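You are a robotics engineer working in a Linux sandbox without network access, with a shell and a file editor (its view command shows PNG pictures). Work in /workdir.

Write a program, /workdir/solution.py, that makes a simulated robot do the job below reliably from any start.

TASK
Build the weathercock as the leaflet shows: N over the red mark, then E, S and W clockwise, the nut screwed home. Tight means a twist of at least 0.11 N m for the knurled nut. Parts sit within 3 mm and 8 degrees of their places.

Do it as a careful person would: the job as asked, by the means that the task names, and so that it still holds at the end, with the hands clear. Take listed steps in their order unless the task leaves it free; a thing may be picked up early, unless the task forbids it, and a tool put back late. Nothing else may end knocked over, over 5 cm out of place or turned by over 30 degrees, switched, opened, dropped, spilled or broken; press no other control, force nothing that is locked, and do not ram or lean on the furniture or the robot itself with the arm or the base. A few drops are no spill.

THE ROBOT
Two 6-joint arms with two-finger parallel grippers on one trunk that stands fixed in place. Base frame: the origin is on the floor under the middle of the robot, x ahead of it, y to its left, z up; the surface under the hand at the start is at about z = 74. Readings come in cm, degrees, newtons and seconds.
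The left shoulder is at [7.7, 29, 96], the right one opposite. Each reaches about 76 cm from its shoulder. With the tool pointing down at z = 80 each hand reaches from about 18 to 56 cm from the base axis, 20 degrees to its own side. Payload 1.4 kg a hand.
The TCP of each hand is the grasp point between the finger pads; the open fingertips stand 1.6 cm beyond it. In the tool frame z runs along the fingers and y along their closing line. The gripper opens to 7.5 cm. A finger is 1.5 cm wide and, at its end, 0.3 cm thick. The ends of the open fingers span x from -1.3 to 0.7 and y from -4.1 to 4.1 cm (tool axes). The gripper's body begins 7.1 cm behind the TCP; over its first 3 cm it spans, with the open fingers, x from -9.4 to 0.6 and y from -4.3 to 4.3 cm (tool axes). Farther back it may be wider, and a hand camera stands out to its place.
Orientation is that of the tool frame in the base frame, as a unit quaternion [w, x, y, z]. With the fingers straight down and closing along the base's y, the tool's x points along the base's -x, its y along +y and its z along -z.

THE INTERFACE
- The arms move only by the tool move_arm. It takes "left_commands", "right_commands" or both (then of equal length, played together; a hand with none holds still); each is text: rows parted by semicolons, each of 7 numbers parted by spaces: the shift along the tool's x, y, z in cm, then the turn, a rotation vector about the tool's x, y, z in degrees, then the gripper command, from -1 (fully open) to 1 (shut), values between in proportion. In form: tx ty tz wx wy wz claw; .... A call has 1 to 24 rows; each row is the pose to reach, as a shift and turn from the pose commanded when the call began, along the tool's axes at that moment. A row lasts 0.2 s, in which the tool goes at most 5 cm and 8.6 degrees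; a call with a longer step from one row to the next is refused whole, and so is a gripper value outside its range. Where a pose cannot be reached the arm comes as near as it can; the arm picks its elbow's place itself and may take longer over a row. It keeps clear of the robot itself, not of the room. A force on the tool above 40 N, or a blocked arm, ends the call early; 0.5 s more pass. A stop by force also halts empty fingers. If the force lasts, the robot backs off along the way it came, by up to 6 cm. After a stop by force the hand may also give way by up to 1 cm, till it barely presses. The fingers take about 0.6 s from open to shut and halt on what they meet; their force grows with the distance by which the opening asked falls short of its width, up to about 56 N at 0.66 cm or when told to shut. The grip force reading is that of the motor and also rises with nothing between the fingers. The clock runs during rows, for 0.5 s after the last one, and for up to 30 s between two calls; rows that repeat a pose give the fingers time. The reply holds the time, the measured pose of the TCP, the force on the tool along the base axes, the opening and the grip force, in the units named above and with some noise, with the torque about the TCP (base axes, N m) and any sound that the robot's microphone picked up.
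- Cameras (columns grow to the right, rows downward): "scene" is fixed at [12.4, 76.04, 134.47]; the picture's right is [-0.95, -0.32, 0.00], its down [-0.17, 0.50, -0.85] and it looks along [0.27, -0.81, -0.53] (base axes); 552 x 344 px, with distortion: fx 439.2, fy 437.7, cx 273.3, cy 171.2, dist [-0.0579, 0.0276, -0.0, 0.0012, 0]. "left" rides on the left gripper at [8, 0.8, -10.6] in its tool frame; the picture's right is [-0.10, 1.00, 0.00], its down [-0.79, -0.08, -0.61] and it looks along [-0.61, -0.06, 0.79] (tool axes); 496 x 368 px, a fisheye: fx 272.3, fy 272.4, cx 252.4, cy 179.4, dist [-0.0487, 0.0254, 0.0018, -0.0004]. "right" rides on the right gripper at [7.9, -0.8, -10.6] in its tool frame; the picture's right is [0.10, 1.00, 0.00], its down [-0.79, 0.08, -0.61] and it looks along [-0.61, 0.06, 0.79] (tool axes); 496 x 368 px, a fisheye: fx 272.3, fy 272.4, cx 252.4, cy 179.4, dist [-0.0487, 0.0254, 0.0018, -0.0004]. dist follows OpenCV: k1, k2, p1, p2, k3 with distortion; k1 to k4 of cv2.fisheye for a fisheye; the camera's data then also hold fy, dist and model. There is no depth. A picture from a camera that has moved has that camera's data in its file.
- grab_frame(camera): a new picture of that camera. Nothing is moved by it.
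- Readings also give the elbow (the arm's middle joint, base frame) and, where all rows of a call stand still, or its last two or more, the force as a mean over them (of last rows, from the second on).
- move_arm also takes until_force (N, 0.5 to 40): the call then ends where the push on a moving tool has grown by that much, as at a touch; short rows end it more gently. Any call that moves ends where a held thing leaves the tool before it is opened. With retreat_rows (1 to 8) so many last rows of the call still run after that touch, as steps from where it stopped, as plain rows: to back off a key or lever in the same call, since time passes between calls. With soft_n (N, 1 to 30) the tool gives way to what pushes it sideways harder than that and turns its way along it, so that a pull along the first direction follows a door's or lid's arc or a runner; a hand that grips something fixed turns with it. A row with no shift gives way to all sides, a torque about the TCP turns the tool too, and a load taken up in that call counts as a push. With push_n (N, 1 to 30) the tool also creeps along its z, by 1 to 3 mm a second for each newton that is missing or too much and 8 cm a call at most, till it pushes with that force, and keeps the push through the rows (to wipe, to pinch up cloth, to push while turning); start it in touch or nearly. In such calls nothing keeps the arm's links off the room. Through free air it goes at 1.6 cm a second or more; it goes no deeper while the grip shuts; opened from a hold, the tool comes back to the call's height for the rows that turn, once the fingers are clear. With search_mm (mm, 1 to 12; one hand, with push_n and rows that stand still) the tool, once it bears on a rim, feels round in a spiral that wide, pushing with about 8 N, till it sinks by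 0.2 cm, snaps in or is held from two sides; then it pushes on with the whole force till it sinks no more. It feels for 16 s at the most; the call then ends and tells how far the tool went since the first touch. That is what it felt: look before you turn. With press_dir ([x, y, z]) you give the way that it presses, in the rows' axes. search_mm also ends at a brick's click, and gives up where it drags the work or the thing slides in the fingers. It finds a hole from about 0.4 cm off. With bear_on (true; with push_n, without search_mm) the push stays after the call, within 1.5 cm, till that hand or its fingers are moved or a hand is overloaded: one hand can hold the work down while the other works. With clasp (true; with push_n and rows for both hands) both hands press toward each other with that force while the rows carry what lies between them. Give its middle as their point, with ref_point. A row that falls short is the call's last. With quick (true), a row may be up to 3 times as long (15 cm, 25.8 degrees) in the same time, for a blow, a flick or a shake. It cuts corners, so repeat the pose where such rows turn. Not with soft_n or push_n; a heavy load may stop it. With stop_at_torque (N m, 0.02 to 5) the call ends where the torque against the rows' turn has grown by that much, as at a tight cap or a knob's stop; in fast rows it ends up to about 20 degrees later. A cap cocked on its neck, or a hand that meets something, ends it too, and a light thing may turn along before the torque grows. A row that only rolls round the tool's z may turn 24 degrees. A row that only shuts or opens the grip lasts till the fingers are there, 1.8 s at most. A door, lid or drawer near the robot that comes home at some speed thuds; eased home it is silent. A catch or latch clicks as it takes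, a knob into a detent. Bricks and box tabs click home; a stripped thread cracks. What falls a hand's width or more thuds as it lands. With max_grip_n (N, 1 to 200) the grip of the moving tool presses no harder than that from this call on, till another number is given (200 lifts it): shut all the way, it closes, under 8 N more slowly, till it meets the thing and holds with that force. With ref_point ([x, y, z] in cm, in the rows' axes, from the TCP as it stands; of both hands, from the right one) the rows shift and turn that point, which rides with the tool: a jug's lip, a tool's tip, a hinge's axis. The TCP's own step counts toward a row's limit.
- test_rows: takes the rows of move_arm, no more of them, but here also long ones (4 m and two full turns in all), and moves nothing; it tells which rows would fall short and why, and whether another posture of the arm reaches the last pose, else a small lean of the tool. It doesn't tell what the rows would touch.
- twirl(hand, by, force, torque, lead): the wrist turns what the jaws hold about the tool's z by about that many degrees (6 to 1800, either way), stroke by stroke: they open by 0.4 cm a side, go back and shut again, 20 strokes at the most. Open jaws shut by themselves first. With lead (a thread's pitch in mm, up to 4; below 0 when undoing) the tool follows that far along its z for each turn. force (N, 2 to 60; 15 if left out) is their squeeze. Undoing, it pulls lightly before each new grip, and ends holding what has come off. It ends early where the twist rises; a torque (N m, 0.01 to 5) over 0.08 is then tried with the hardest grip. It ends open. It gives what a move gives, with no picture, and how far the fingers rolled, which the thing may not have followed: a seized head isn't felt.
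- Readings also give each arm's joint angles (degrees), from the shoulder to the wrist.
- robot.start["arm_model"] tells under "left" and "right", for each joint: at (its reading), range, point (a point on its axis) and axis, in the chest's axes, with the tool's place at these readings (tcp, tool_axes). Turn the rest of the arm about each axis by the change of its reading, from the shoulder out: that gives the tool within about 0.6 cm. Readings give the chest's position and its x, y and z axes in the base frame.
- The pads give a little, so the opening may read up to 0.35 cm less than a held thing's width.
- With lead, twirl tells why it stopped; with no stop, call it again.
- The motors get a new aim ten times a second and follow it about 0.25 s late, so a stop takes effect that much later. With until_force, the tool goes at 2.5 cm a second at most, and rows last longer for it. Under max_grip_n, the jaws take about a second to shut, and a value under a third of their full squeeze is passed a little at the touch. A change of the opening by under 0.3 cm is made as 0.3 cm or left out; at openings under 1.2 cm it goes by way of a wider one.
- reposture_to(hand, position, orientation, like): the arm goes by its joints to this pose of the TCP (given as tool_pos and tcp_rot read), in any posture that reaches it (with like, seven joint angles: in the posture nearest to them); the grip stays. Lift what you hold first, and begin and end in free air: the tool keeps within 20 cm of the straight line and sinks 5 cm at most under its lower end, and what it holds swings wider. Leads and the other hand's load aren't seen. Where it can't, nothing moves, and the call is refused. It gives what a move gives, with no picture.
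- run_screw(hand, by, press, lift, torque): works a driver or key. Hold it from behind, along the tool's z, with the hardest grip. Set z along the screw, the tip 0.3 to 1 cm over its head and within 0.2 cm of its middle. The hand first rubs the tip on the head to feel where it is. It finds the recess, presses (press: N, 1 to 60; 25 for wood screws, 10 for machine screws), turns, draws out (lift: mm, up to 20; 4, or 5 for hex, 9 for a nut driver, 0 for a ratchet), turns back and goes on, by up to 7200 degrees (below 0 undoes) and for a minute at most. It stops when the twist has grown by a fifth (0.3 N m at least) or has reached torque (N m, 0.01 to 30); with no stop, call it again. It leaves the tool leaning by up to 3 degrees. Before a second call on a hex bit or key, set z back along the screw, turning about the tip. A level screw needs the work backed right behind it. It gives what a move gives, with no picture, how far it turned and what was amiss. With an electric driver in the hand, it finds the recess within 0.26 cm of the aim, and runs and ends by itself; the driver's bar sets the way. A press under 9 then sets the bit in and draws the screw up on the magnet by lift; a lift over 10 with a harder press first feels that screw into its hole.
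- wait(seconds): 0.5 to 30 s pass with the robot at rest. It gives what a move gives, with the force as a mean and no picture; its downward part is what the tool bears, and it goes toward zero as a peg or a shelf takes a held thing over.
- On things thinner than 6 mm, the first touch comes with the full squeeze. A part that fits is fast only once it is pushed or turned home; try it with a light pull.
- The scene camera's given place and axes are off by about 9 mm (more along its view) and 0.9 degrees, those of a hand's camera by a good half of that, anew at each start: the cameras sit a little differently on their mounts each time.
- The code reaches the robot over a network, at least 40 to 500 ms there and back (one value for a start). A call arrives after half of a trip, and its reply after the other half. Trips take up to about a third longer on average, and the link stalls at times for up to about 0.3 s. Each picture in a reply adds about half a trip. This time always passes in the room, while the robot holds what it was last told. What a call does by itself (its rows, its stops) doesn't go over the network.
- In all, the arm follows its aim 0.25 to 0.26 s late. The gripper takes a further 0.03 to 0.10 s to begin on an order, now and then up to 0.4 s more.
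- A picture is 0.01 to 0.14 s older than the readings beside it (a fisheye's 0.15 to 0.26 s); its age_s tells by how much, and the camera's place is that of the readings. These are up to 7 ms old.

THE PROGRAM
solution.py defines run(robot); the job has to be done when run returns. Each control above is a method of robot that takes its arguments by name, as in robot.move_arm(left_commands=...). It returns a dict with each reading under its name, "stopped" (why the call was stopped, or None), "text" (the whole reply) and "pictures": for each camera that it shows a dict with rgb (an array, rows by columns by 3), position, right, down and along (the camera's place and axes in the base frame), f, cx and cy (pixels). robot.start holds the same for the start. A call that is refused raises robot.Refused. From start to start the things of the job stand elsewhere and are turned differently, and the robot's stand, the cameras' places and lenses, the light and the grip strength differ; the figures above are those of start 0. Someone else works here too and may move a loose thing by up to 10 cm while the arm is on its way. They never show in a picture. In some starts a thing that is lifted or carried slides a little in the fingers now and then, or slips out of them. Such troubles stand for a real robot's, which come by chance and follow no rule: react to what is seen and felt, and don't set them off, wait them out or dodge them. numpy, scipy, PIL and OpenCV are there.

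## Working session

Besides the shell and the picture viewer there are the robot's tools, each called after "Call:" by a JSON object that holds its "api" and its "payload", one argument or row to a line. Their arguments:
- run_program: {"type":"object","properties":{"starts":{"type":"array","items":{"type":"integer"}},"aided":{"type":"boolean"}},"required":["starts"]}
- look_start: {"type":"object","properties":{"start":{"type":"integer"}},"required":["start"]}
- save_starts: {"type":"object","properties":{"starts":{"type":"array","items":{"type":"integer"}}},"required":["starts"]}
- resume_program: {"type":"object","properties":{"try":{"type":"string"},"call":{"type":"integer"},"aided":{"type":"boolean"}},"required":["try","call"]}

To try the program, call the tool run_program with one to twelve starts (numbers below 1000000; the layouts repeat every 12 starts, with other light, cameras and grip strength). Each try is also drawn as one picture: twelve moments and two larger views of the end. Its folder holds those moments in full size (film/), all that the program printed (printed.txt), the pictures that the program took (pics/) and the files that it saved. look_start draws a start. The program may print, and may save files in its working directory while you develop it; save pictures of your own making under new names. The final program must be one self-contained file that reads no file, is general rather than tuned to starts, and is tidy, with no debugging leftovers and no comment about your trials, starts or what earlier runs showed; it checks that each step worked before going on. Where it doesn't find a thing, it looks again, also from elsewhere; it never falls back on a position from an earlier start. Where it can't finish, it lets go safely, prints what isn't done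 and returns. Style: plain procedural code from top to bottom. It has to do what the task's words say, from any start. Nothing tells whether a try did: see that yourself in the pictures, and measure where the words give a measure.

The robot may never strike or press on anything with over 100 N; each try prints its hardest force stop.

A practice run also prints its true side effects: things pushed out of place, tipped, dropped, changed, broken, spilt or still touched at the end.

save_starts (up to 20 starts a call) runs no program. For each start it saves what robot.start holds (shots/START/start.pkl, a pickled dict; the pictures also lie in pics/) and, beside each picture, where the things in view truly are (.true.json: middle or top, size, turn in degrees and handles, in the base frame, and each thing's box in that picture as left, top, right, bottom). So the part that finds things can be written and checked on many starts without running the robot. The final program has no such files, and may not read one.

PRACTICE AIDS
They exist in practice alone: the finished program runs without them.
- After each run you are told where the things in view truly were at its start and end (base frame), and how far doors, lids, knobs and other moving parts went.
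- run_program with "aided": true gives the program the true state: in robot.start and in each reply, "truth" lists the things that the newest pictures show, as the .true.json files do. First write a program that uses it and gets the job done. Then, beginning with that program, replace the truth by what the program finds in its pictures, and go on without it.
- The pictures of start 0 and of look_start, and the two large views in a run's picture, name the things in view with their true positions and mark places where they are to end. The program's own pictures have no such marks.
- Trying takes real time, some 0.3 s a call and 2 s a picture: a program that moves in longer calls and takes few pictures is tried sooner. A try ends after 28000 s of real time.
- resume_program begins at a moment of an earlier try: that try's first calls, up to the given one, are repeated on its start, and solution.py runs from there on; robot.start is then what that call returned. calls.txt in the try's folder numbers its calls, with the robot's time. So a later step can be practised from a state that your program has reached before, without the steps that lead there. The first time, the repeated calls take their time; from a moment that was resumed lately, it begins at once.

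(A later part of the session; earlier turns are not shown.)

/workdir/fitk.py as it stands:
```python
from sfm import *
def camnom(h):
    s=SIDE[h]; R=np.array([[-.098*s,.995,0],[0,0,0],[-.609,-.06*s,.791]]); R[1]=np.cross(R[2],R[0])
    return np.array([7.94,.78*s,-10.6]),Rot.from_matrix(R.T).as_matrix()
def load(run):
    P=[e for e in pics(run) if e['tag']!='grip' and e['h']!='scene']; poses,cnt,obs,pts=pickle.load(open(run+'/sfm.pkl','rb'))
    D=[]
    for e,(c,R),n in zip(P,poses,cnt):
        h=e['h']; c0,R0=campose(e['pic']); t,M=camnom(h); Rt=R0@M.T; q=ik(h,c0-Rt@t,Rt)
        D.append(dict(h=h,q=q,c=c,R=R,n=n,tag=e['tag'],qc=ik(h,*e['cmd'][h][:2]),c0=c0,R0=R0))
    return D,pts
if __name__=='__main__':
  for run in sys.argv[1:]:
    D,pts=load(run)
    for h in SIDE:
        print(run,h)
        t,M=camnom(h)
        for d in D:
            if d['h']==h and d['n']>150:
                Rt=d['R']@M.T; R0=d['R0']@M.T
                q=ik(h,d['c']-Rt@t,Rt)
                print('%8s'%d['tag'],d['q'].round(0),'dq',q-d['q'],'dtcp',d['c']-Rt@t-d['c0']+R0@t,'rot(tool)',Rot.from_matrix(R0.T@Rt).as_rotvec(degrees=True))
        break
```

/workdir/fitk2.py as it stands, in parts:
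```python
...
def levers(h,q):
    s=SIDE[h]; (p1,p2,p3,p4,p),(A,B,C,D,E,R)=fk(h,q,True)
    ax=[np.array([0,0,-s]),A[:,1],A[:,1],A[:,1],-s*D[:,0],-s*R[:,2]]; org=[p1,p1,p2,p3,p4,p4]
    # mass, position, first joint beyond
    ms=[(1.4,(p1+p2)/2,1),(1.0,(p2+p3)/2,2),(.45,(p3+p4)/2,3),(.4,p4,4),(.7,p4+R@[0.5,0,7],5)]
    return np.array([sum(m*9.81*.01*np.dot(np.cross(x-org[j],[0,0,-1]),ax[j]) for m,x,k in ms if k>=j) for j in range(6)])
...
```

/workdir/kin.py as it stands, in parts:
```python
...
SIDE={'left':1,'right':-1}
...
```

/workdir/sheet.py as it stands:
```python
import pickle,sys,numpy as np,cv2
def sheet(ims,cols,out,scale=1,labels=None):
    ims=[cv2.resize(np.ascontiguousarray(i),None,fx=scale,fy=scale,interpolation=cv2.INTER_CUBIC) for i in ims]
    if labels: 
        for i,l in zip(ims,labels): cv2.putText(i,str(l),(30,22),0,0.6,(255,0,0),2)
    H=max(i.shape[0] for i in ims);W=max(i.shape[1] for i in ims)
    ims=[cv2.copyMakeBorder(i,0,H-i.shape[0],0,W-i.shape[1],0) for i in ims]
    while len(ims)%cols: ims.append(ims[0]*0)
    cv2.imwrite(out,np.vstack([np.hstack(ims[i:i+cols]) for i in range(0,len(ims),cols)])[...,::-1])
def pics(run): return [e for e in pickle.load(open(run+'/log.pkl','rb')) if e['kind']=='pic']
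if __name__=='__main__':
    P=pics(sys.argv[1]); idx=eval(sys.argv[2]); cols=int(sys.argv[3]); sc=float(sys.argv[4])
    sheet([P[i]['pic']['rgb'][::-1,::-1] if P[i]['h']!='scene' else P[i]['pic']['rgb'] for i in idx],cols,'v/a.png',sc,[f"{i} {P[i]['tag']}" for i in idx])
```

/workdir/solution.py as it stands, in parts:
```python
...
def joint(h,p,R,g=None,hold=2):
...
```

```bash
cd /workdir; cat > fitk3.py <<'E'
from fitk import *
def rots(axis,a):
    w=np.zeros((len(a),3)); w[:,axis]=a; return Rot.from_rotvec(w,degrees=True).as_matrix()
def fkv(s,q):
    A=rots(2,-s*q[:,0]); p1=np.c_[s*0+6,30*s,s*0+96]+A@[2,0,0]
    B=A@rots(1,q[:,1]); p2=p1+B@[0,0,26.4]
    C=B@rots(1,q[:,2]); p3=p2+C@[-6,0,24.5]
    D=C@rots(1,q[:,3]); p4=p3+D@[0,0,7.4]
    E=D@rots(0,-s*(q[:,4]-90)); R=E@rots(2,-s*q[:,5]); p=p4+R@[4.4,0,16.63]
    return p,R
from fitk2 import levers
runs=sys.argv[2:]
DD=[]
for k,run in enumerate(runs):
    D,pts=load(run); D=[d for d in D if d['n']>100]
    for d in D: d['k']=k; d['tau']=levers(d['h'],d['q'])
    DD+=D
A=lambda n: np.array([d[n] for d in DD])
q,qc,c,Rc,tau,k=A('q'),A('qc'),A('c'),A('R'),A('tau'),A('k'); s=np.array([SIDE[d['h']] for d in DD]); a=k*2+(s<0)
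t0=np.array([camnom(d['h'])[0] for d in DD]); M0=np.array([camnom(d['h'])[1] for d in DD])
print('tau range',tau.min(0),tau.max(0))
n=len(runs)
def res(x,opt,full=False):
    g=x[:7*n].reshape(n,7)[k]; y=x[7*n:31*n].reshape(2*n,12)[a]; z=x[31*n:].reshape(-1,6)
    qq=q+y[:,:6]
    if 'c' in opt: qq=qq+z[0]*tau
    if 'b' in opt: qq=qq+z[1]*np.tanh(tau/[.1,.3,.3,.03,.03,.01])
    if 'f' in opt: qq=qq+z[2]*np.clip((q-qc)/.25,-1,1)
    if 'g' in opt: qq=qq+z[3]*(q-[10,20,80,50,90,0])/100
    p,R=fkv(s,qq)
    cc=p+np.einsum('nij,nj->ni',R,t0+y[:,6:9]); RR=R@Rot.from_rotvec(y[:,9:12],degrees=True).as_matrix()@M0
    G=Rot.from_rotvec(g[:,3:6],degrees=True).as_matrix(); o=np.array([45,0,74])
    cc=o+g[:,:3]+(1+g[:,6:7]/100)*np.einsum('nij,nj->ni',G,cc-o)
    return np.c_[cc-c,Rot.from_matrix(G@RR@Rc.transpose(0,2,1)).as_rotvec(degrees=True)]
for opt in sys.argv[1].split(','):
    f=lambda x: np.r_[(res(x,opt)/[.05,.05,.05,.1,.1,.1]).ravel(),x/3]
    x=least_squares(f,np.zeros(31*n+24),method='lm').x
    r=res(x,opt); print(opt,'rms',r.std(0).round(3),'mad',(1.48*np.median(abs(r),0)).round(3)); print(x[:7*n].reshape(n,7)); print(x[7*n:31*n].reshape(2*n,12)); print(x[31*n:].reshape(-1,6).round(3))
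pickle.dump((x,r,q,qc,tau,s,k),open('fit3.pkl','wb'))
E
time python3 fitk3.py o,c,cb,cbfg,cbf runs/005_start0 runs/005_start12
```

```text
tau range [ 0.    4.55  4.74 -0.29 -0.45 -0.02] [ 0.   11.48  6.02  0.97  0.32  0.03]
o rms [0.11 0.11 0.08 0.14 0.21 0.17] mad [0.12 0.11 0.08 0.12 0.2  0.2 ]
[[-2.08  0.91 -1.03  0.45  4.05  1.77 -1.22]
 [-1.4   0.92 -1.02  0.46  3.25  1.39 -1.3 ]]
[[ 1.35  0.34  0.09  1.31 -0.12 -0.77 -0.49  0.47  0.24 -0.07  0.06  0.66]
 [-0.66  0.88 -0.38  4.71  3.04  1.58 -0.21  0.41  0.04  0.13 -0.3   1.49]
 [ 1.32  0.34 -0.27  1.7  -0.18 -0.38  0.03  0.1   0.2  -0.18 -0.51  0.36]
 [-0.64  0.77 -0.38  4.75  3.12  1.31  0.24 -0.11  0.26 -0.25 -0.32  1.33]]
[[0. 0. 0. 0. 0. 0.]
 [0. 0. 0. 0. 0. 0.]
 [0. 0. 0. 0. 0. 0.]
 [0. 0. 0. 0. 0. 0.]]
c rms [0.11 0.11 0.08 0.13 0.14 0.17] mad [0.11 0.11 0.07 0.14 0.16 0.21]
[[-1.97  0.87 -0.85  0.38  3.87  1.75 -1.26]
 [-1.3   0.88 -0.84  0.39  3.08  1.37 -1.33]]
[[ 1.33  0.11 -0.19  1.08 -0.13 -0.76 -0.48  0.46  0.29 -0.09  0.21  0.65]
 [-0.65  0.71 -0.55  4.35  3.04  1.57 -0.21  0.4   0.08  0.1  -0.21  1.49]
 [ 1.3   0.1  -0.54  1.48 -0.19 -0.37  0.03  0.09  0.25 -0.2  -0.37  0.35]
 [-0.63  0.59 -0.55  4.39  3.11  1.31  0.24 -0.12  0.3  -0.26 -0.23  1.33]]
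[[ 0.    0.03  0.07  0.52  0.8  -1.58]
 [ 0.    0.    0.    0.    0.    0.  ]
 [ 0.    0.    0.    0.    0.    0.  ]
 [ 0.    0.    0.    0.    0.    0.  ]]
cb rms [0.11 0.11 0.07 0.13 0.14 0.17] mad [0.11 0.11 0.08 0.13 0.14 0.2 ]
[[-1.96  0.88 -0.83  0.39  3.86  1.74 -1.26]
 [-1.29  0.88 -0.83  0.4   3.07  1.36 -1.33]]
[[ 1.34 -0.19  0.19  1.03 -0.14 -0.75 -0.48  0.46  0.29 -0.1   0.2   0.64]
 [-0.65  0.4  -0.19  4.3   3.04  1.57 -0.21  0.4   0.08  0.1  -0.22  1.49]
 [ 1.31 -0.2  -0.17  1.42 -0.2  -0.36  0.03  0.09  0.25 -0.2  -0.38  0.33]
 [-0.63  0.29 -0.19  4.34  3.12  1.3   0.24 -0.12  0.3  -0.27 -0.23  1.32]]
[[ 0.    0.03  0.08  0.32  0.84 -7.19]
 [ 0.    0.29 -0.37  0.13 -0.01  0.11]
 [ 0.    0.    0.    0.    0.    0.  ]
 [ 0.    0.    0.    0.    0.    0.  ]]
cbfg rms [0.08 0.08 0.07 0.12 0.14 0.11] mad [0.09 0.08 0.07 0.11 0.17 0.11]
[[-2.03  0.92 -0.79  0.41  3.92  1.73 -1.49]
 [-1.38  0.91 -0.8   0.42  3.14  1.36 -1.54]]
[[ 1.32 -0.68  0.57  0.77 -0.14 -0.76 -0.46  0.46  0.3  -0.09  0.21  0.65]
 [-0.71 -0.07  0.08  4.13  3.04  1.51 -0.19  0.39  0.12  0.12 -0.2   1.42]
 [ 1.22 -0.7   0.21  1.18 -0.2  -0.39  0.04  0.08  0.25 -0.2  -0.37  0.37]
 [-0.68 -0.15  0.11  4.11  3.11  1.26  0.25 -0.15  0.29 -0.24 -0.23  1.29]]
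[[ 0.    0.32 -0.28  0.9   1.14 -5.41]
 [ 0.   -1.6   0.97  0.09  0.01  0.1 ]
 [ 0.17  0.04  0.01  0.01  0.05  0.05]
 [ 0.24 -3.01  1.15  1.22  0.42  0.08]]
cbf rms [0.1  0.08 0.07 0.12 0.14 0.12] mad [0.1  0.07 0.06 0.12 0.17 0.11]
[[-1.98  0.9  -0.8   0.37  3.84  1.74 -1.19]
 [-1.32  0.89 -0.82  0.38  3.06  1.37 -1.24]]
[[ 1.41 -0.16  0.17  0.99 -0.12 -0.73 -0.49  0.46  0.3  -0.09  0.21  0.63]
 [-0.62  0.42 -0.15  4.24  3.01  1.56 -0.22  0.4   0.09  0.11 -0.23  1.48]
 [ 1.31 -0.18 -0.19  1.4  -0.18 -0.36  0.01  0.08  0.26 -0.2  -0.38  0.34]
 [-0.59  0.33 -0.11  4.21  3.07  1.32  0.22 -0.15  0.27 -0.25 -0.26  1.35]]
[[ 0.    0.02  0.05  0.35  0.69 -6.63]
 [ 0.    0.41 -0.27  0.12  0.01  0.07]
 [ 0.17  0.05  0.   -0.    0.05  0.05]
 [ 0.    0.    0.    0.    0.    0.  ]]
real	0m3.124s
user	0m3.065s
sys	0m0.163s
```

```bash
cd /workdir; python3 - <<'E'
from sfm import *
import json
out=[];lab=[]
for i in range(12):
    s=pickle.load(open(f'shots/{i}/start.pkl','rb'))
    for n in ['north','east','south','west']:
        best=None
        for c in ['left','scene','right']:
            for t in json.load(open(f'shots/{i}/pics/000_{c}.true.json'))['things']:
                if t['name']==n+' arm' and 'box' in t:
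                    b=t['box']; a=(b[2]-b[0])*(b[3]-b[1])
                    if best is None or a>best[0]: best=(a,c,b,t)
        if best is None: out.append(np.zeros((150,150,3),np.uint8)); lab.append(''); continue
        a,c,b,t=best; x,y=(b[0]+b[2])//2,(b[1]+b[3])//2; r=max(b[2]-b[0],b[3]-b[1])//2+6
        im=cv2.getRectSubPix(s['pictures'][c]['rgb'],(2*r,2*r),(x,y))
        out.append(cv2.resize((255*(im/255.)**.7).astype(np.uint8),(150,150),interpolation=cv2.INTER_CUBIC)); lab.append(f'{i}{n[0]}')
sheet(out,8,'v/a.png',1,lab)
E
```

```text
(no output)
```

View /workdir/v/a.png

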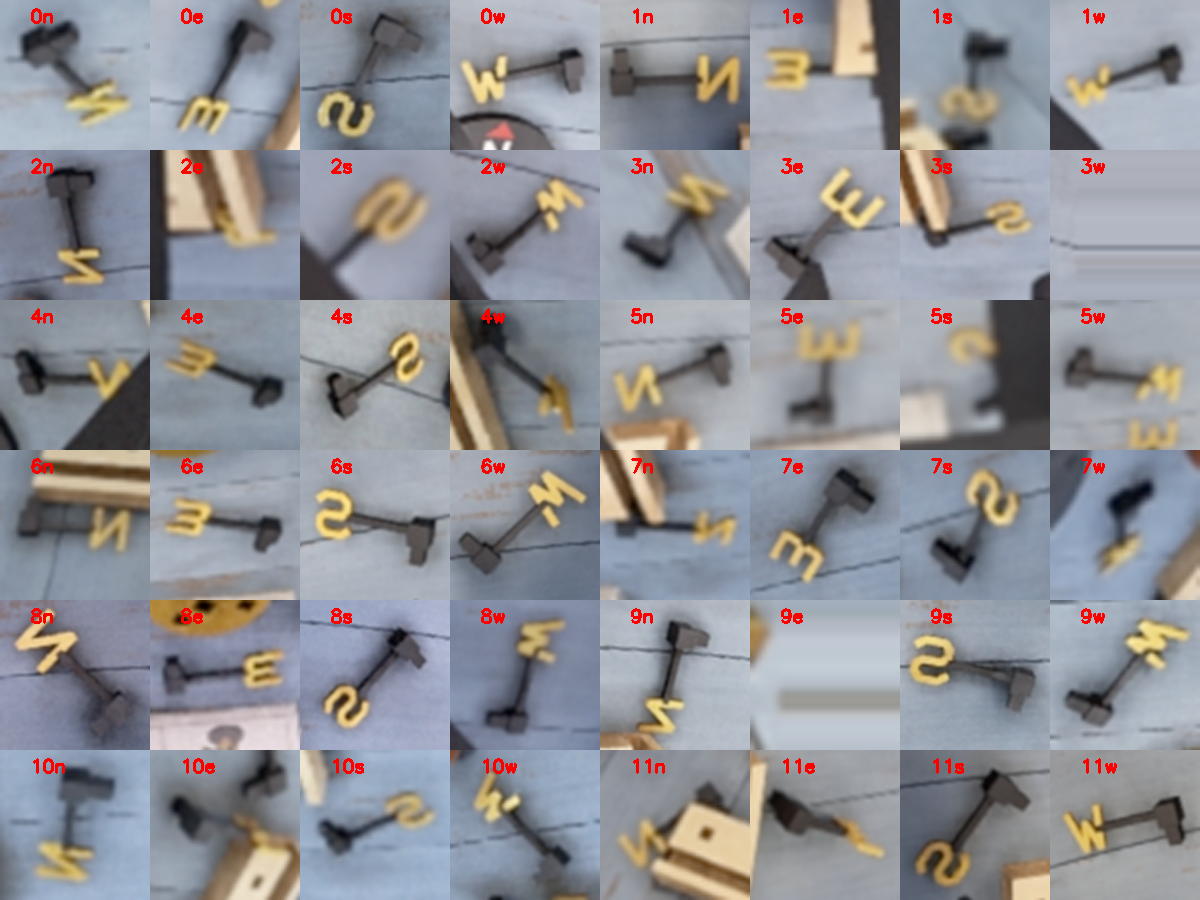

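```bash
mkdir -p /workdir/src; cd /workdir
cat > src/a_geometry.py <<'E'
"""Builds the weathercock with two arms that calibrate themselves from their hand cameras.

Lengths are in cm and angles in degrees. A pose is a 4 x 4 matrix in the base frame.
"""
import itertools
import math

import cv2
import numpy as np
import scipy.sparse as sparse
from scipy.spatial import ConvexHull
from scipy.spatial.transform import Rotation

TABLE = 74.0
HANDS = ("left", "right")
SIDE = {"left": 1, "right": -1}
OTHER = {"left": "right", "right": "left"}


class Failed(Exception):
    """A step did not work; the text says which and why."""


# ---------------------------------------------------------------- poses

def shift(x=0.0, y=0.0, z=0.0):
    pose = np.eye(4)
    pose[:3, 3] = x, y, z
    return pose


def turn(axis, angle):
    """A turn about the axis "x", "y" or "z"."""
    i, j = {"x": (1, 2), "y": (2, 0), "z": (0, 1)}[axis]
    c, s = math.cos(math.radians(angle)), math.sin(math.radians(angle))
    pose = np.eye(4)
    pose[i, i], pose[i, j], pose[j, i], pose[j, j] = c, -s, s, c
    return pose


def twist(step):
    """The pose of a shift (three numbers) and a rotation vector (three more)."""
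    pose = shift(*step[:3])
    pose[:3, :3] = cv2.Rodrigues(np.radians(np.array(step[3:], float)))[0]
    return pose


def untwist(pose):
    return np.r_[pose[:3, 3], Rotation.from_matrix(pose[:3, :3]).as_rotvec(degrees=True)]


def inverse(pose):
    back = np.eye(4)
    back[:3, :3] = pose[:3, :3].T
    back[:3, 3] = -pose[:3, :3].T @ pose[:3, 3]
    return back


def carry(pose, points):
    return np.asarray(points, float) @ pose[:3, :3].T + pose[:3, 3]


def about(point, move):
    """The move, given in base axes, made about a point."""
    return shift(*point) @ move @ shift(*-np.asarray(point, float))


def length(vectors):
    return np.linalg.norm(vectors, axis=-1)


def unit(vectors):
    return vectors / (length(vectors)[..., None] + 1e-12)


def wrap(angle, period=360.0):
    return (angle + period / 2) % period - period / 2


def heading(vector):
    return math.degrees(math.atan2(vector[1], vector[0]))


def angle_between(a, b):
    return math.degrees(math.acos(np.clip(unit(np.asarray(a, float)) @ unit(np.asarray(b, float)), -1, 1)))


def gap_between(a, b):
    """How far two poses are apart: distance and angle."""
    step = untwist(inverse(a) @ b)
    return length(step[:3]), length(step[3:])


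def tool_pose(point, azimuth, tilt, roll=0.0):
    """The tool at a point, its fingers leaning by tilt from straight down toward the azimuth."""
    return shift(*point) @ turn("z", azimuth) @ turn("y", 180 - tilt) @ turn("z", roll)


# ---------------------------------------------------------------- the arms' kinematics

LOW = np.array([-148.0, -88, 2, -88, 2, -118])
HIGH = np.array([173.0, 118, 175, 88, 178, 118])
UPPER_ARM, FOREARM = 26.4, math.hypot(6, 24.5)
STRAIGHT = math.degrees(math.atan2(6, 24.5))
WRIST_TO_TOOL = shift(4.4, 0, 16.63)
LINK_MASS = np.array([1.4, 1.0, 0.45, 0.4, 0.7])
FLEX = np.array([0, 0.03, 0.07, 0.35, 0.75, 0])
SLACK = np.array([0, 0, 0, 0.12, 0, 0])
arms = {hand: {"offset": np.zeros(6), "load": 0.0, "held": None} for hand in HANDS}


def chain(hand, q):
    """The frames of the six joints and of the tool."""
    s = SIDE[hand]
    frames = [shift(6, 30 * s, 96) @ turn("z", -s * q[0])]
    frames.append(frames[-1] @ shift(2, 0, 0) @ turn("y", q[1]))
    frames.append(frames[-1] @ shift(0, 0, UPPER_ARM) @ turn("y", q[2]))
    frames.append(frames[-1] @ shift(-6, 0, 24.5) @ turn("y", q[3]))
    frames.append(frames[-1] @ shift(0, 0, 7.4) @ turn("x", -s * (q[4] - 90)))
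    frames.append(frames[-1] @ turn("z", -s * q[5]))
    frames.append(frames[-1] @ WRIST_TO_TOOL)
    return np.array(frames)


def joint_axes(hand, frames):
    s = SIDE[hand]
    return frames[np.arange(6), :3, [2, 1, 1, 1, 0, 2]] * np.array([-s, 1, 1, 1, -s, -s])[:, None]


def jacobian(hand, frames, point):
    """Shift of a point on the hand (rows 0 to 2) and its turn (rows 3 to 5) for a degree of each joint."""
    axes = joint_axes(hand, frames)
    return np.vstack([np.radians(np.cross(axes, point - frames[:6, :3, 3])).T, axes.T])


def joints_of(hand, pose):
    """The joint angles that give a tool pose, or None beyond the reach."""
    s = SIDE[hand]
    wrist = pose[:3, 3] - pose[:3, :3] @ WRIST_TO_TOOL[:3, 3] - (6, 30 * s, 96)
    swing = heading(wrist)
    m = turn("z", -swing)[:3, :3] @ pose[:3, :3]
    pitch = math.atan2(m[0, 2], m[2, 2])
    pitch += 2 * math.pi * (pitch < -0.5)
    out = math.hypot(wrist[0], wrist[1]) - 2 - 7.4 * math.sin(pitch)
    up = wrist[2] - 7.4 * math.cos(pitch)
    bend = (out ** 2 + up ** 2 - UPPER_ARM ** 2 - FOREARM ** 2) / (2 * UPPER_ARM * FOREARM)
    if abs(bend) > 1:
        return None
    shoulder = math.degrees(math.atan2(out, up)
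                            - math.atan2(FOREARM * math.sqrt(1 - bend ** 2), UPPER_ARM + FOREARM * bend))
    elbow = math.degrees(math.acos(bend)) + STRAIGHT
    yaw = 90 + s * math.degrees(math.asin(max(-1.0, min(1.0, m[1, 2]))))
    roll = -s * math.degrees(math.atan2(m[1, 0], m[1, 1]))
    return np.array([-s * swing, shoulder, elbow, math.degrees(pitch) - shoulder - elbow, yaw, roll])


def sag(hand, q):
    """How far the links hang past the motors under their weight."""
    frames = chain(hand, q)
    at = frames[:, :3, 3]
    middles = np.array([(at[1] + at[2]) / 2, (at[2] + at[3]) / 2, (at[3] + at[4]) / 2, at[4],
                        carry(frames[5], [0.5, 0, 7]), at[6]])
    mass = np.triu(np.ones((6, 6)), -1) * np.r_[LINK_MASS, arms[hand]["load"]]
    lever = mass @ middles - mass.sum(1)[:, None] * at[:6]
    axes = joint_axes(hand, frames)
    torque = 0.0981 * (lever[:, 0] * axes[:, 1] - lever[:, 1] * axes[:, 0])
    return FLEX * torque + SLACK * np.tanh(torque / 0.03)


def true_chain(hand, q):
    """The frames of the links where they truly are, at the readings q."""
    return chain(hand, q + arms[hand]["offset"] + sag(hand, q))


def readings_for(hand, pose):
    """The joint readings at which the tool truly has the pose, or None beyond the reach."""
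    q = joints_of(hand, pose)
    if q is None:
        return None
    q = q - arms[hand]["offset"]
    return q - sag(hand, q)


def joint_room(hand, q):
    """Degrees left to the nearest joint's end, to the stretched elbow or to the wrist's dead point."""
    if q is None:
        return -99.0
    stretch = min(q[2], q[2] + arms[hand]["offset"][2]) - STRAIGHT - 4
    return min((q - LOW).min(), (HIGH - q).min(), stretch / 2, 80 - abs(q[4] - 90))


E
cat > src/b_motion.py <<'E'
# ---------------------------------------------------------------- moving

FRICTION = np.array([0.25, 0.70, 0.45, 0.33, 0.48, 0.42])
WIDEST = 7.5
link = {}


def read(reply):
    """Takes the readings out of a reply; the tool's position refines the rounded joint angles."""
    link["reply"] = reply
    for hand, arm in arms.items():
        q = np.array(reply[hand + "_joint angles"], float)[[0, 1, 3, 4, 5, 6]]
        frames = chain(hand, q)
        moves = jacobian(hand, frames, frames[6, :3, 3])[:3]
        miss = np.array(reply[hand + "_tool_pos"]) - frames[6, :3, 3]
        arm["q"] = q + moves.T @ np.linalg.solve(moves @ moves.T + 0.01 * np.eye(3), miss)
        arm["gap"] = reply[hand + "_finger_gap"]


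def connect(robot):
    link["robot"] = robot
    read(robot.start)
    for arm in arms.values():
        arm.update(aim=arm["q"].copy(), way=np.zeros(6), bias=np.zeros(6), opening=WIDEST, adrift=False)


def tool(hand):
    """Where the tool truly is."""
    return true_chain(hand, arms[hand]["q"])[6]


def send(hand, aims, **options):
    """Plays a list of joint aims as rows; false if the robot ended the move early."""
    arm = arms[hand]
    poses = [chain(hand, arm["aim"])[6]]
    steps = []
    for before, after in zip([arm["aim"]] + aims, aims):
        distance, angle = gap_between(poses[-1], chain(hand, after)[6])
        count = max(1, math.ceil(max(distance / 4.2, angle / 7.5)))
        for k in range(1, count + 1):
            steps.append(before + (after - before) * k / count)
            poses.append(chain(hand, steps[-1])[6])
    claw = 1 - 2 * arm["opening"] / WIDEST
    for first in range(0, len(steps), 24):
        rows = [np.r_[untwist(inverse(poses[first]) @ pose), claw] for pose in poses[first + 1:first + 25]]
        text = "; ".join(" ".join("%.4f" % value for value in row) for row in rows)
        reply = link["robot"].move_arm(**{hand + "_commands": text}, **options)
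        read(reply)
        arm["aim"] = steps[first + len(rows) - 1]
        if reply["stopped"] or any("out of reach" in key for key in reply):
            arm.update(aim=arm["q"].copy(), way=np.zeros(6), adrift=True)
            return False
    return True


def follow(hand, path, **options):
    """Runs through joint readings, each joint's aim leading by its friction in the way that it goes."""
    arm = arms[hand]
    here, way, aims = arm["q"].copy(), arm["way"].copy(), []
    for q in path:
        moving = abs(q - here) > 0.025
        way = np.where(moving, np.sign(q - here), way)
        if not aims and (way != arm["way"]).any():
            aims.append(here + arm["bias"] + 0.8 * FRICTION * way)
        here = np.where(moving, q, here)
        aims.append(q + arm["bias"] + FRICTION * way)
    aims = [np.clip(aim, LOW + 0.3, HIGH - 0.3) for aim in aims]
    for aim in aims:
        aim[2] = max(aim[2], STRAIGHT + 3)
    arm["way"] = way
    return send(hand, aims + aims[-1:], **options)


def learn_bias(hand):
    """In free air, what the joints lag beyond their friction is a bias of the motors."""
    arm = arms[hand]
    arm["bias"] = np.clip(arm["aim"] - arm["q"] - FRICTION * arm["way"], -4, 4)


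def settle(hand, q, within=0.06, tries=6):
    """Creeps up on the joint readings q in free air."""
    arm = arms[hand]
    for _ in range(tries):
        distance, angle = gap_between(chain(hand, q)[6], chain(hand, arm["q"])[6])
        if distance < within and angle < 5 * within:
            break
        miss = q - arm["q"]
        way = np.where(abs(miss) > (0.03, 0.03, 0.05, 0.08, 0.08, 0.15), np.sign(miss), arm["way"])
        aim = arm["aim"] + miss * (way == np.sign(miss)) + 0.7 * FRICTION * (way - arm["way"])
        arm["way"] = way
        if not send(hand, [np.clip(aim, LOW + 0.3, HIGH - 0.3)] * 2):
            break
    learn_bias(hand)


E
cat > dev_base.py <<'E'
import pickle, time
np.set_printoptions(precision=2,suppress=True,linewidth=200)
E
cat > build.sh <<'E'
#!/bin/bash
# ./build.sh            -> final program;  ./build.sh tail.py -> program with a dev tail
cd /workdir
if [ -z "$1" ]; then cat src/*.py > solution.py; else cat src/*.py dev_base.py "$@" > solution.py; fi
cat src/*.py > lib.py
python3 -m py_compile solution.py
E
chmod +x build.sh
cat > e4.py <<'E'
def goj(h,T,n=None):
    q=readings_for(h,T); q0=arms[h]['q']; d,a=gap_between(tool(h),T); n=n or max(2,int(max(d/3,a/6))+1)
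    follow(h,[q0+(q-q0)*(1-np.cos(np.pi*k/n))/2 for k in range(1,n+1)]); return q
def err(h,T): return (inverse(T)@tool(h))[:3,3]@T[:3,:3].T
def run(robot):
    connect(robot); rng=np.random.default_rng(0)
    h='left'
    for T in [tool_pose([54,20,95],-10,45),tool_pose([50,15,90],-40,90,-90)]:
        q=goj(h,T); print('after move',err(h,T),arms[h]['q']-q)
        for k in range(5):
            settle(h,q,0.0,1); print('  settle',err(h,T),arms[h]['q']-q,arms[h]['way'])
        for d in [[.2,0,0],[-.2,0,0],[0,.2,0],[0,-.2,0],[0,0,.2],[0,0,-.2],[.1,.1,0],[-.1,0,0],[0,-.1,0],[0,0,-.5],[0,0,-.5],[0,0,-.5],[0,0,-1],[0,0,-1],[0,0,3],[0,0,-2]]:
            T=shift(*d)@T; q=goj(h,T,2); e=err(h,T); o=[]
            for k in range(3):
                settle(h,q,0.0,1); o.append(err(h,T))
            print(d,e,*o,arms[h]['bias'])
        robot.wait(seconds=5); read(robot.wait(seconds=5)); print('waited',err(h,T))
E
./build.sh e4.py
```

```text
(no output)
```

Call:
{"api": "run_program", "payload": {
  "starts": [0],
  "aided": true
}}

```text
start 0: the program ran to its end; ended at 214 s after 144 calls; force stops 0; side effects: none; picture: runs/006_start0/film.png
truly, at the start (base frame, cm): large copper ball middle [54.5, 34.2, 76.3], turned -177.0 degrees; compass hub middle [29.0, -3.4, 75.5], turned -35.0 degrees; north arm middle [60.9, 13.8, 74.6], turned 27.0 degrees; east arm middle [44.9, 14.4, 74.6], turned -1.0 degrees; south arm middle [34.9, 16.6, 74.6], turned -29.0 degrees; west arm middle [43.0, -3.2, 74.6], turned -67.0 degrees; small copper ball middle [47.5, -29.6, 75.6], turned 73.0 degrees; bearing ring middle [55.6, -23.0, 74.4], turned -138.0 degrees; wind arrow middle [27.9, -21.9, 75.2], turned 45.0 degrees; copper cockerel middle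 [64.9, -26.6, 79.1], turned -64.0 degrees; knurled nut middle [59.1, -15.2, 74.6], turned -43.0 degrees; weathercock foot middle [54.0, -4.0, 83.8], turned -90.0 degrees
truly, at the end (base frame, cm): large copper ball middle [54.5, 34.2, 76.3], turned -177.0 degrees; compass hub middle [29.0, -3.4, 75.5], turned -35.0 degrees; north arm middle [60.9, 13.8, 74.6], turned 27.0 degrees; east arm middle [44.9, 14.4, 74.6], turned -1.0 degrees; south arm middle [34.9, 16.6, 74.6], turned -29.0 degrees; west arm middle [43.0, -3.2, 74.6], turned -67.0 degrees; small copper ball middle [47.5, -29.6, 75.6], turned 73.0 degrees; bearing ring middle [55.6, -23.0, 74.4], turned -138.0 degrees; wind arrow middle [27.9, -21.9, 75.2], turned 45.0 degrees; copper cockerel middle [64.9, -26.6, 79.1], turned -64.0 degrees; knurled nut middle [59.1, -15.2, 74.6], turned -43.0 degrees; weathercock foot middle [54.0, -4.0, 83.8], turned -90.0 degrees; leaflet middle [81.8, -5.8, 87.3], turned -87.0 degrees
1. -1.  1.  1.]
  settle [-0.03  0.09 -1.  ] [-0.23  0.1  -0.14  3.32 -0.49  0.4 ] [-1. -1. -1. -1. -1.  1.]
  settle [ 0.06  0.06 -0.98] [-0.06  0.1  -0.18  3.22  0.03  0.2 ] [ 1. -1.  1. -1.  1. -1.]
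  settle [-0.03 -0.01 -1.13] [ 0.04 -0.    0.    3.61  0.09 -0.2 ] [ 1. -1.  1. -1.  1. -1.]
  settle [-0.07  0.12 -1.03] [-0.16  0.02  0.2   3.03 -0.    0.  ] [-1. -1.  1. -1. -1.  1.]
[0.2, 0, 0] [ 0.1  -0.15 -0.77] [ 0.08  0.04 -1.09] [-0.03  0.   -1.1 ] [-0.06  0.02 -0.96] [ 0.38 -0.05  0.16  0.22  0.19 -0.32]
[-0.2, 0, 0] [-0.09 -0.16 -1.28] [-0.09 -0.06 -0.94] [ 0.17 -0.01 -0.88] [-0.14 -0.03 -1.12] [ 0.08 -0.15  0.09 -0.06  0.08 -0.28]
[0, 0.2, 0] [-0.09 -0.11 -1.13] [-0.06  0.04 -1.04] [-0.1  -0.06 -1.16] [ 0.01  0.04 -0.98] [-0.03  0.23 -0.06  0.02  0.03 -0.11]
[0, -0.2, 0] [-0.02  0.06 -1.42] [-0.17 -0.01 -1.38] [ 0.03  0.04 -0.89] [ 0.08 -0.08 -0.76] [-0.11 -0.63  0.35  0.32 -0.08 -0.06]
[0, 0, 0.2] [-0.06  0.15 -0.67] [ 0.03 -0.01 -0.75] [-0.    0.02 -1.04] [-0.   -0.04 -0.91] [-0.08  0.2   0.34 -0.04 -0.36 -0.16]
[0, 0, -0.2] [-0.17  0.14 -1.34] [-0.09  0.03 -1.22] [-0.07 -0.04 -1.03] [ 0.05  0.12 -0.95] [ 0.3  -0.3   0.07  0.44 -0.3  -0.11]
[0.1, 0.1, 0] [-0.2  -0.05 -1.02] [ 0.08  0.03 -0.8 ] [-0.01 -0.13 -1.01] [-0.12  0.01 -1.19] [ 0.18 -0.21 -0.22  0.14 -0.29  0.49]
[-0.1, 0, 0] [-0.11  0.   -1.05] [ 0.02 -0.06 -0.86] [-0.04 -0.03 -0.84] [ 0.02  0.03 -0.99] [ 0.12 -0.35 -0.2   0.12 -0.49  0.54]
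[0, -0.1, 0] [-0.17 -0.12 -1.14] [-0.07  0.08 -1.08] [-0.08 -0.08 -1.12] [ 0.01  0.09 -0.99] [ 0.31 -0.2  -0.06  0.2  -0.28  0.54]
[0, 0, -0.5] [-0.25 -0.27 -1.35] [ 0.05  0.05 -1.18] [-0.08 -0.06 -1.3 ] [-0.06  0.04 -1.34] [ 0.2  -0.26 -0.06  0.22  0.11  0.33]
[0, 0, -0.5] [-0.14 -0.16 -1.29] [-0.08  0.09 -1.75] [-0.07 -0.09 -1.63] [-0.03  0.08 -1.63] [ 0.24  0.37 -0.35  0.16  0.29  0.43]
[0, 0, -0.5] [ 0.14 -0.   -1.94] [-0.16  0.05 -2.07] [-0.21 -0.06 -2.06] [ 0.06  0.13 -1.67] [ 0.47  0.06  0.25 -0.07  0.15  0.28]
[0, 0, -1] [-0.24 -0.06 -2.4 ] [-0.23  0.05 -2.53] [-0.09 -0.06 -2.42] [-0.12  0.06 -2.39] [ 0.55  0.38 -0.05  0.12  0.45  0.34]
[0, 0, -1] [-0.2  -0.18 -3.13] [-0.25 -0.07 -3.05] [-0.24 -0.05 -2.89] [-0.28  0.01 -2.8 ] [ 0.13  0.25 -0.19 -0.05  0.17  0.43]
[0, 0, 3] [-0.04  0.22 -1.37] [-0.01  0.03 -1.28] [ 0.06  0.05 -1.33] [-0.1  -0.15 -1.32] [ 0.13  0.39 -0.11 -0.07  0.39 -0.08]
[0, 0, -2] [-0.21  0.21 -2.69] [-0.12  0.04 -2.61] [-0.14 -0.03 -2.37] [-0.02  0.13 -2.41] [ 0.38 -0.07 -0.17  0.14 -0.13  0.01]
waited [-0.03  0.18 -2.39]
```

```bash
cd /workdir; head -25 runs/006_start0/printed.txt; python3 -c "
from lib import *
print(joints_of('left',tool_pose([50,15,90],-40,90,-90)))"
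```

```text
after move [-0.17  0.09 -0.32] [ 0.02  0.06  0.41 -0.    0.28  0.08]
  settle [ 0.01 -0.08  0.03] [ 0.05 -0.01 -0.   -0.09 -0.12 -0.02] [-1. -1. -1. -1. -1. -1.]
  settle [ 0.    0.08 -0.02] [-0.05  0.03 -0.03  0.08  0.08 -0.22] [-1. -1. -1.  1.  1. -1.]
  settle [-0.04 -0.09  0.02] [ 0.15 -0.01 -0.07  0.14  0.18  0.18] [ 1. -1. -1.  1.  1.  1.]
  settle [-0.01 -0.04  0.06] [ 0.02 -0.07 -0.   -0.   -0.11 -0.12] [-1. -1.  1. -1. -1. -1.]
  settle [0.15 0.1  0.05] [-0.04  0.05 -0.01 -0.38  0.27 -0.22] [-1.  1.  1. -1.  1. -1.]
[0.2, 0, 0] [-0.15 -0.1  -0.11] [0.05 0.02 0.06] [ 0.07 -0.13  0.13] [-0.02 -0.05 -0.  ] [-0.11  0.27 -0.18  0.06  0.37  0.02]
[-0.2, 0, 0] [ 0.07  0.07 -0.27] [-0.13  0.04 -0.07] [-0.14  0.06 -0.13] [ 0.09 -0.01  0.23] [-0.03 -0.02 -0.56  0.41  0.43  0.14]
[0, 0.2, 0] [0.07 0.06 0.19] [-0.06  0.07 -0.28] [ 0.03  0.02 -0.15] [0.1  0.03 0.02] [-0.02 -0.12  0.04  0.25  0.02  0.19]
[0, -0.2, 0] [0.06 0.03 0.04] [0.05 0.01 0.08] [-0.09  0.   -0.09] [-0.04  0.06 -0.06] [ 0.2  -0.54  0.01  0.34  0.17  0.09]
[0, 0, 0.2] [-0.15  0.01  0.02] [-0.08 -0.04  0.02] [-0.07  0.08  0.05] [ 0.05 -0.1   0.12] [-0.04 -0.41 -0.23  0.24 -0.32  0.18]
[0, 0, -0.2] [-0.07  0.04 -0.04] [-0.23 -0.06 -0.04] [0.12 0.16 0.06] [ 0.07 -0.16  0.11] [-0.16  0.27 -0.38  0.18 -0.    0.29]
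[0.1, 0.1, 0] [ 0.02  0.12 -0.27] [ 0.09  0.02 -0.13] [ 0.09  0.02 -0.11] [ 0.06 -0.01  0.11] [ 0.22 -0.28 -0.    0.19  0.4   0.29]
[-0.1, 0, 0] [0.02 0.04 0.02] [0.   0.04 0.02] [0.   0.03 0.01] [-0.03  0.   -0.  ] [ 0.22 -0.26  0.08  0.05 -0.02  0.41]
[0, -0.1, 0] [ 0.05 -0.09  0.02] [-0.07  0.   -0.03] [-0.07 -0.1  -0.04] [ 0.02  0.12 -0.  ] [ 0.22 -0.23 -0.03  0.09 -0.24  0.08]
[0, 0, -0.5] [-0.09 -0.32  0.15] [-0.06  0.13 -0.26] [-0.04 -0.14 -0.15] [-0.01  0.06 -0.13] [ 0.19 -0.01 -0.14 -0.    0.25  0.26]
[0, 0, -0.5] [-0.07 -0.05  0.01] [-0.01 -0.02 -0.19] [-0.12 -0.05 -0.15] [0.21 0.05 0.07] [ 0.19  0.18 -0.15  0.53  0.21  0.17]
[0, 0, -0.5] [-0.11 -0.13  0.03] [-0.08  0.07 -0.09] [-0.07 -0.17 -0.07] [ 0.01  0.02 -0.07] [ 0.14  0.52  0.16 -0.13  0.54  0.19]
[0, 0, -1] [-0.29  0.11 -0.92] [-0.01  0.13 -0.33] [ 0.16 -0.18  0.17] [0.05 0.19 0.03] [ 0.36 -0.28  0.11 -0.35 -0.02  0.24]
[0, 0, -1] [ 0.12 -0.2   0.07] [-0.04  0.07 -0.05] [-0.09 -0.02 -0.06] [ 0.07  0.   -0.02] [ 0.28 -0.41  0.32  0.2   0.24  0.46]
[0, 0, 3] [-0.18 -0.05 -0.35] [-0.07  0.06 -0.09] [-0.12 -0.06 -0.04] [0.09 0.03 0.19] [ 0.22 -0.66 -0.38  0.58 -0.17  0.25]
[0, 0, -2] [-0.18 -0.13  0.61] [-0.07  0.02 -0.23] [ 0.03 -0.17 -0.09] [ 0.02  0.09 -0.12] [ 0.09  0.1  -0.33 -0.15 -0.28  0.08]
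waited [-0.03  0.13 -0.14]
after move [-0.02 -0.11 -1.27] [ 0.09  0.23 -0.31  3.94 -0.26 -0.2 ]
  settle [-0.15 -0.01 -1.34] [0.07 0.07 0.29 3.8  0.18 0.11] [-1. -1.  1. -1.  1.  1.]
[  1.57926852  45.43357108 134.81523164 -90.24880272  51.57926852
  90.        ]
```

```bash
cd /workdir; cat > e5.py <<'E'
def goj(h,T,n=None):
    q=readings_for(h,T); q0=arms[h]['q']; d,a=gap_between(tool(h),T); n=n or max(2,int(max(d/3,a/6))+1)
    follow(h,[q0+(q-q0)*(1-np.cos(np.pi*k/n))/2 for k in range(1,n+1)]); return q
def run(robot):
    connect(robot); h='left'; A=arms[h]
    T=tool_pose([54,22,92],-10,45); q=goj(h,T); out={}
    # staircase on all joints
    rec=[]
    for s in [1]*30+[-1]*40+[1]*20:
        send(h,[A['aim']+s*0.1]); rec.append(np.r_[A['aim']-q,A['q']-q])
    out['stair']=np.array(rec)
    # slow continuous ramps of different lengths
    rec=[]
    for amt,n in [(1,5),(1,5),(1,10),(1,10),(1,20),(.5,10),(.5,10),(.5,2),(.5,2),(1,1),(-3,10),(-1,5),(-1,5),(-1,10),(-1,10),(-1,20),(-.5,10),(-.5,10),(-.5,2),(-.5,2),(-1,1)]:
        a=A['aim'].copy(); send(h,[a+amt*k/n for k in range(1,n+1)]); rec.append(np.r_[amt,n,A['aim']-A['q']])
    out['ramp']=np.array(rec)
    # decaying dither about an aim
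    rec=[]; rng=np.random.default_rng(0)
    for amp,n in [(1.6,12)]*8+[(1.6,22)]*8+[(2.2,22)]*8:
        a=q+rng.normal(size=6)*0.4
        send(h,[a+FRICTION*(amp-(amp-0.6)*k/n)*(-1)**k for k in range(n)]+[a]); rec.append(np.r_[amp,n,A['aim']-A['q']])
    out['dither']=np.array(rec)
    pickle.dump(out,open('o.pkl','wb'))
E
./build.sh e5.py
```

```text
(no output)
```

Call:
{"api": "run_program", "payload": {
  "starts": [0],
  "aided": true
}}

```text
start 0: the program ran to its end; ended at 271 s after 144 calls; force stops 0; side effects: none; picture: runs/007_start0/film.png
truly, at the start (base frame, cm): large copper ball middle [54.5, 34.2, 76.3], turned -177.0 degrees; compass hub middle [29.0, -3.4, 75.5], turned -35.0 degrees; north arm middle [60.9, 13.8, 74.6], turned 27.0 degrees; east arm middle [44.9, 14.4, 74.6], turned -1.0 degrees; south arm middle [34.9, 16.6, 74.6], turned -29.0 degrees; west arm middle [43.0, -3.2, 74.6], turned -67.0 degrees; small copper ball middle [47.5, -29.6, 75.6], turned 73.0 degrees; bearing ring middle [55.6, -23.0, 74.4], turned -138.0 degrees; wind arrow middle [27.9, -21.9, 75.2], turned 45.0 degrees; copper cockerel middle [64.9, -26.6, 79.1], turned -64.0 degrees; knurled nut middle [59.1, -15.2, 74.6], turned -43.0 degrees; weathercock foot middle [54.0, -4.0, 83.8], turned -90.0 degrees
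truly, at the end (base frame, cm): large copper ball middle [54.5, 34.2, 76.3], turned -177.0 degrees; compass hub middle [29.0, -3.4, 75.5], turned -35.0 degrees; north arm middle [60.9, 13.8, 74.6], turned 27.0 degrees; east arm middle [44.9, 14.4, 74.6], turned -1.0 degrees; south arm middle [34.9, 16.6, 74.6], turned -29.0 degrees; west arm middle [43.0, -3.2, 74.6], turned -67.0 degrees; small copper ball middle [47.5, -29.6, 75.6], turned 73.0 degrees; bearing ring middle [55.6, -23.0, 74.4], turned -138.0 degrees; wind arrow middle [27.9, -21.9, 75.2], turned 45.0 degrees; copper cockerel middle [64.9, -26.6, 79.1], turned -64.0 degrees; knurled nut middle [59.1, -15.2, 74.6], turned -43.0 degrees; weathercock foot middle [54.0, -4.0, 83.8], turned -90.0 degrees; leaflet middle [81.8, -5.8, 87.3], turned -87.0 degrees
```

```bash
cd /workdir; cat > plot.py <<'E'
import numpy as np, cv2
def plot(series,w=420,h=260,title=''):
    im=np.full((h,w,3),255,np.uint8); lo=min(np.min(s) for s in series); hi=max(np.max(s) for s in series)+1e-9
    for s,c in zip(series,[(255,0,0),(0,0,255),(0,150,0),(0,0,0),(200,0,200),(0,180,180)]):
        p=np.c_[10+np.arange(len(s))*(w-20)/max(1,len(s)-1),h-10-(np.array(s)-lo)/(hi-lo)*(h-30)].astype(np.int32); cv2.polylines(im,[p],False,c,1,cv2.LINE_AA)
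    cv2.putText(im,'%s %.2f..%.2f'%(title,lo,hi),(5,14),0,.45,(0,0,0),1); return im
E
python3 - <<'E'
from plot import *; from sheet import *
np.set_printoptions(precision=2,suppress=True,linewidth=200)
o=pickle.load(open('runs/007_start0/o.pkl','rb')); s=o['stair']
sheet([plot([s[:,j],s[:,6+j]],title=str(j)) for j in range(6)],3,'v/a.png')
print(o['ramp']); d=o['dither']
for k in range(3): print(d[k*8,:2],d[k*8:k*8+8,2:].mean(0),d[k*8:k*8+8,2:].std(0))
E
```

```text
[[ 1.    5.    0.42  1.16 -0.35  0.38  0.31  0.42]
 [ 1.    5.    0.29  1.09  0.06  0.21  0.12  0.42]
 [ 1.   10.    0.27  1.24 -0.4   0.02  0.32  0.22]
 [ 1.   10.    0.27  1.07  0.08  0.13  0.33  0.31]
 [ 1.   20.    0.27  1.25 -0.3   0.22  0.22  0.32]
 [ 0.5  10.    0.31  1.17 -0.36  0.3   0.31  0.22]
 [ 0.5  10.    0.35  1.28 -0.42  0.13  0.44  0.31]
 [ 0.5   2.    0.09  1.31 -0.23  0.41  0.22  0.22]
 [ 0.5   2.    0.18  1.24 -0.03  0.3   0.42  0.12]
 [ 1.    1.    0.23  1.47 -0.55  0.41  0.3   0.12]
 [-3.   10.   -0.14 -0.39 -0.96 -0.61 -0.27 -0.39]
 [-1.    5.   -0.33 -0.57 -1.   -0.57 -0.57 -0.38]
 [-1.    5.   -0.11 -0.52 -1.01 -0.27 -0.28 -0.28]
 [-1.   10.   -0.45 -0.5  -0.92 -0.68 -0.5  -0.58]
 [-1.   10.   -0.3  -0.47 -0.95 -0.21 -0.49 -0.38]
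 [-1.   20.   -0.29 -0.29 -1.   -0.17 -0.39 -0.38]
 [-0.5  10.   -0.13 -0.39 -0.95 -0.41 -0.08 -0.38]
 [-0.5  10.   -0.35 -0.48 -0.82 -0.58 -0.2  -0.58]
 [-0.5   2.   -0.31 -0.18 -1.15 -0.5  -0.28 -0.38]
 [-0.5   2.   -0.29 -0.36 -1.   -0.75 -0.49 -0.28]
 [-1.    1.   -0.14 -0.08 -1.24 -0.8  -0.31 -0.38]]
[ 1.6 12. ] [-0.05  0.36 -0.53 -0.02 -0.09 -0.01] [0.17 0.15 0.24 0.19 0.14 0.13]
[ 1.6 22. ] [-0.06  0.46 -0.58  0.03 -0.12 -0.06] [0.08 0.19 0.24 0.26 0.08 0.09]
[ 2.2 22. ] [ 0.06  0.37 -0.56 -0.04 -0.01  0.05] [0.11 0.13 0.33 0.22 0.14 0.06]
```

View /workdir/v/a.png

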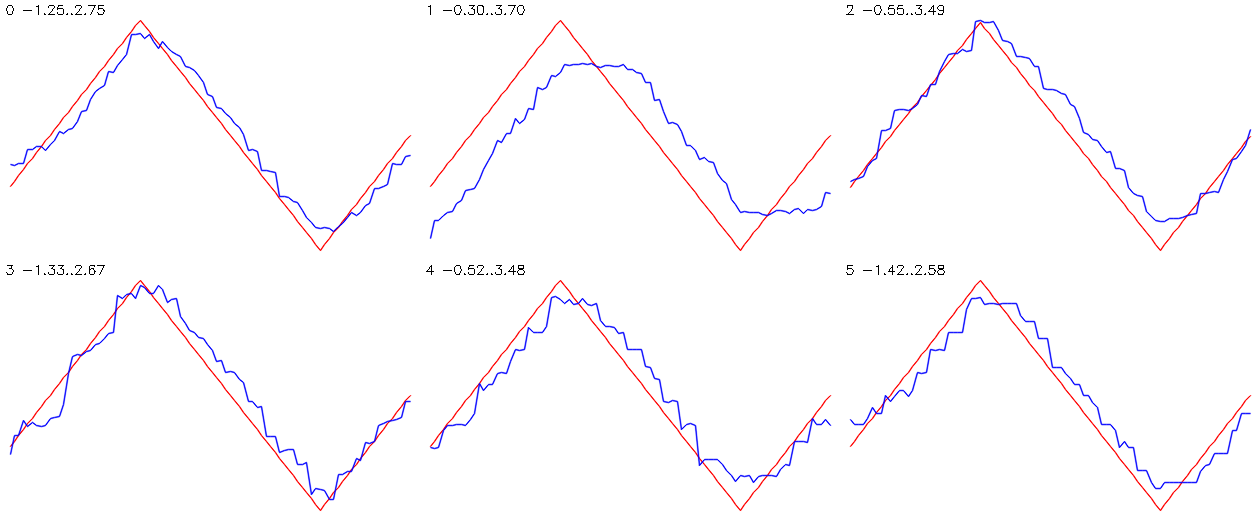

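```bash
cd /workdir; python3 - <<'E'
from sheet import *
P=[e for e in pics('runs/005_start0') if e['tag']=='grip']
print([(e['h'],e['r'][e['h']+'_finger_gap']) for e in P])
Q=[e for e in pics('runs/005_start0') if e['tag']=='home']
ims=[(255*(e['pic']['rgb']/255.)**.55).astype(np.uint8)[110:,20:480] for e in [Q[0],P[1],P[4],Q[1]]]
sheet(ims,2,'v/a.png',2)
E
```

```text
[('left', 5.59), ('left', 3.79), ('left', 1.9), ('left', 0.79), ('left', 0.0), ('right', 5.59), ('right', 3.79), ('right', 1.9), ('right', 0.79), ('right', 0.0)]
```

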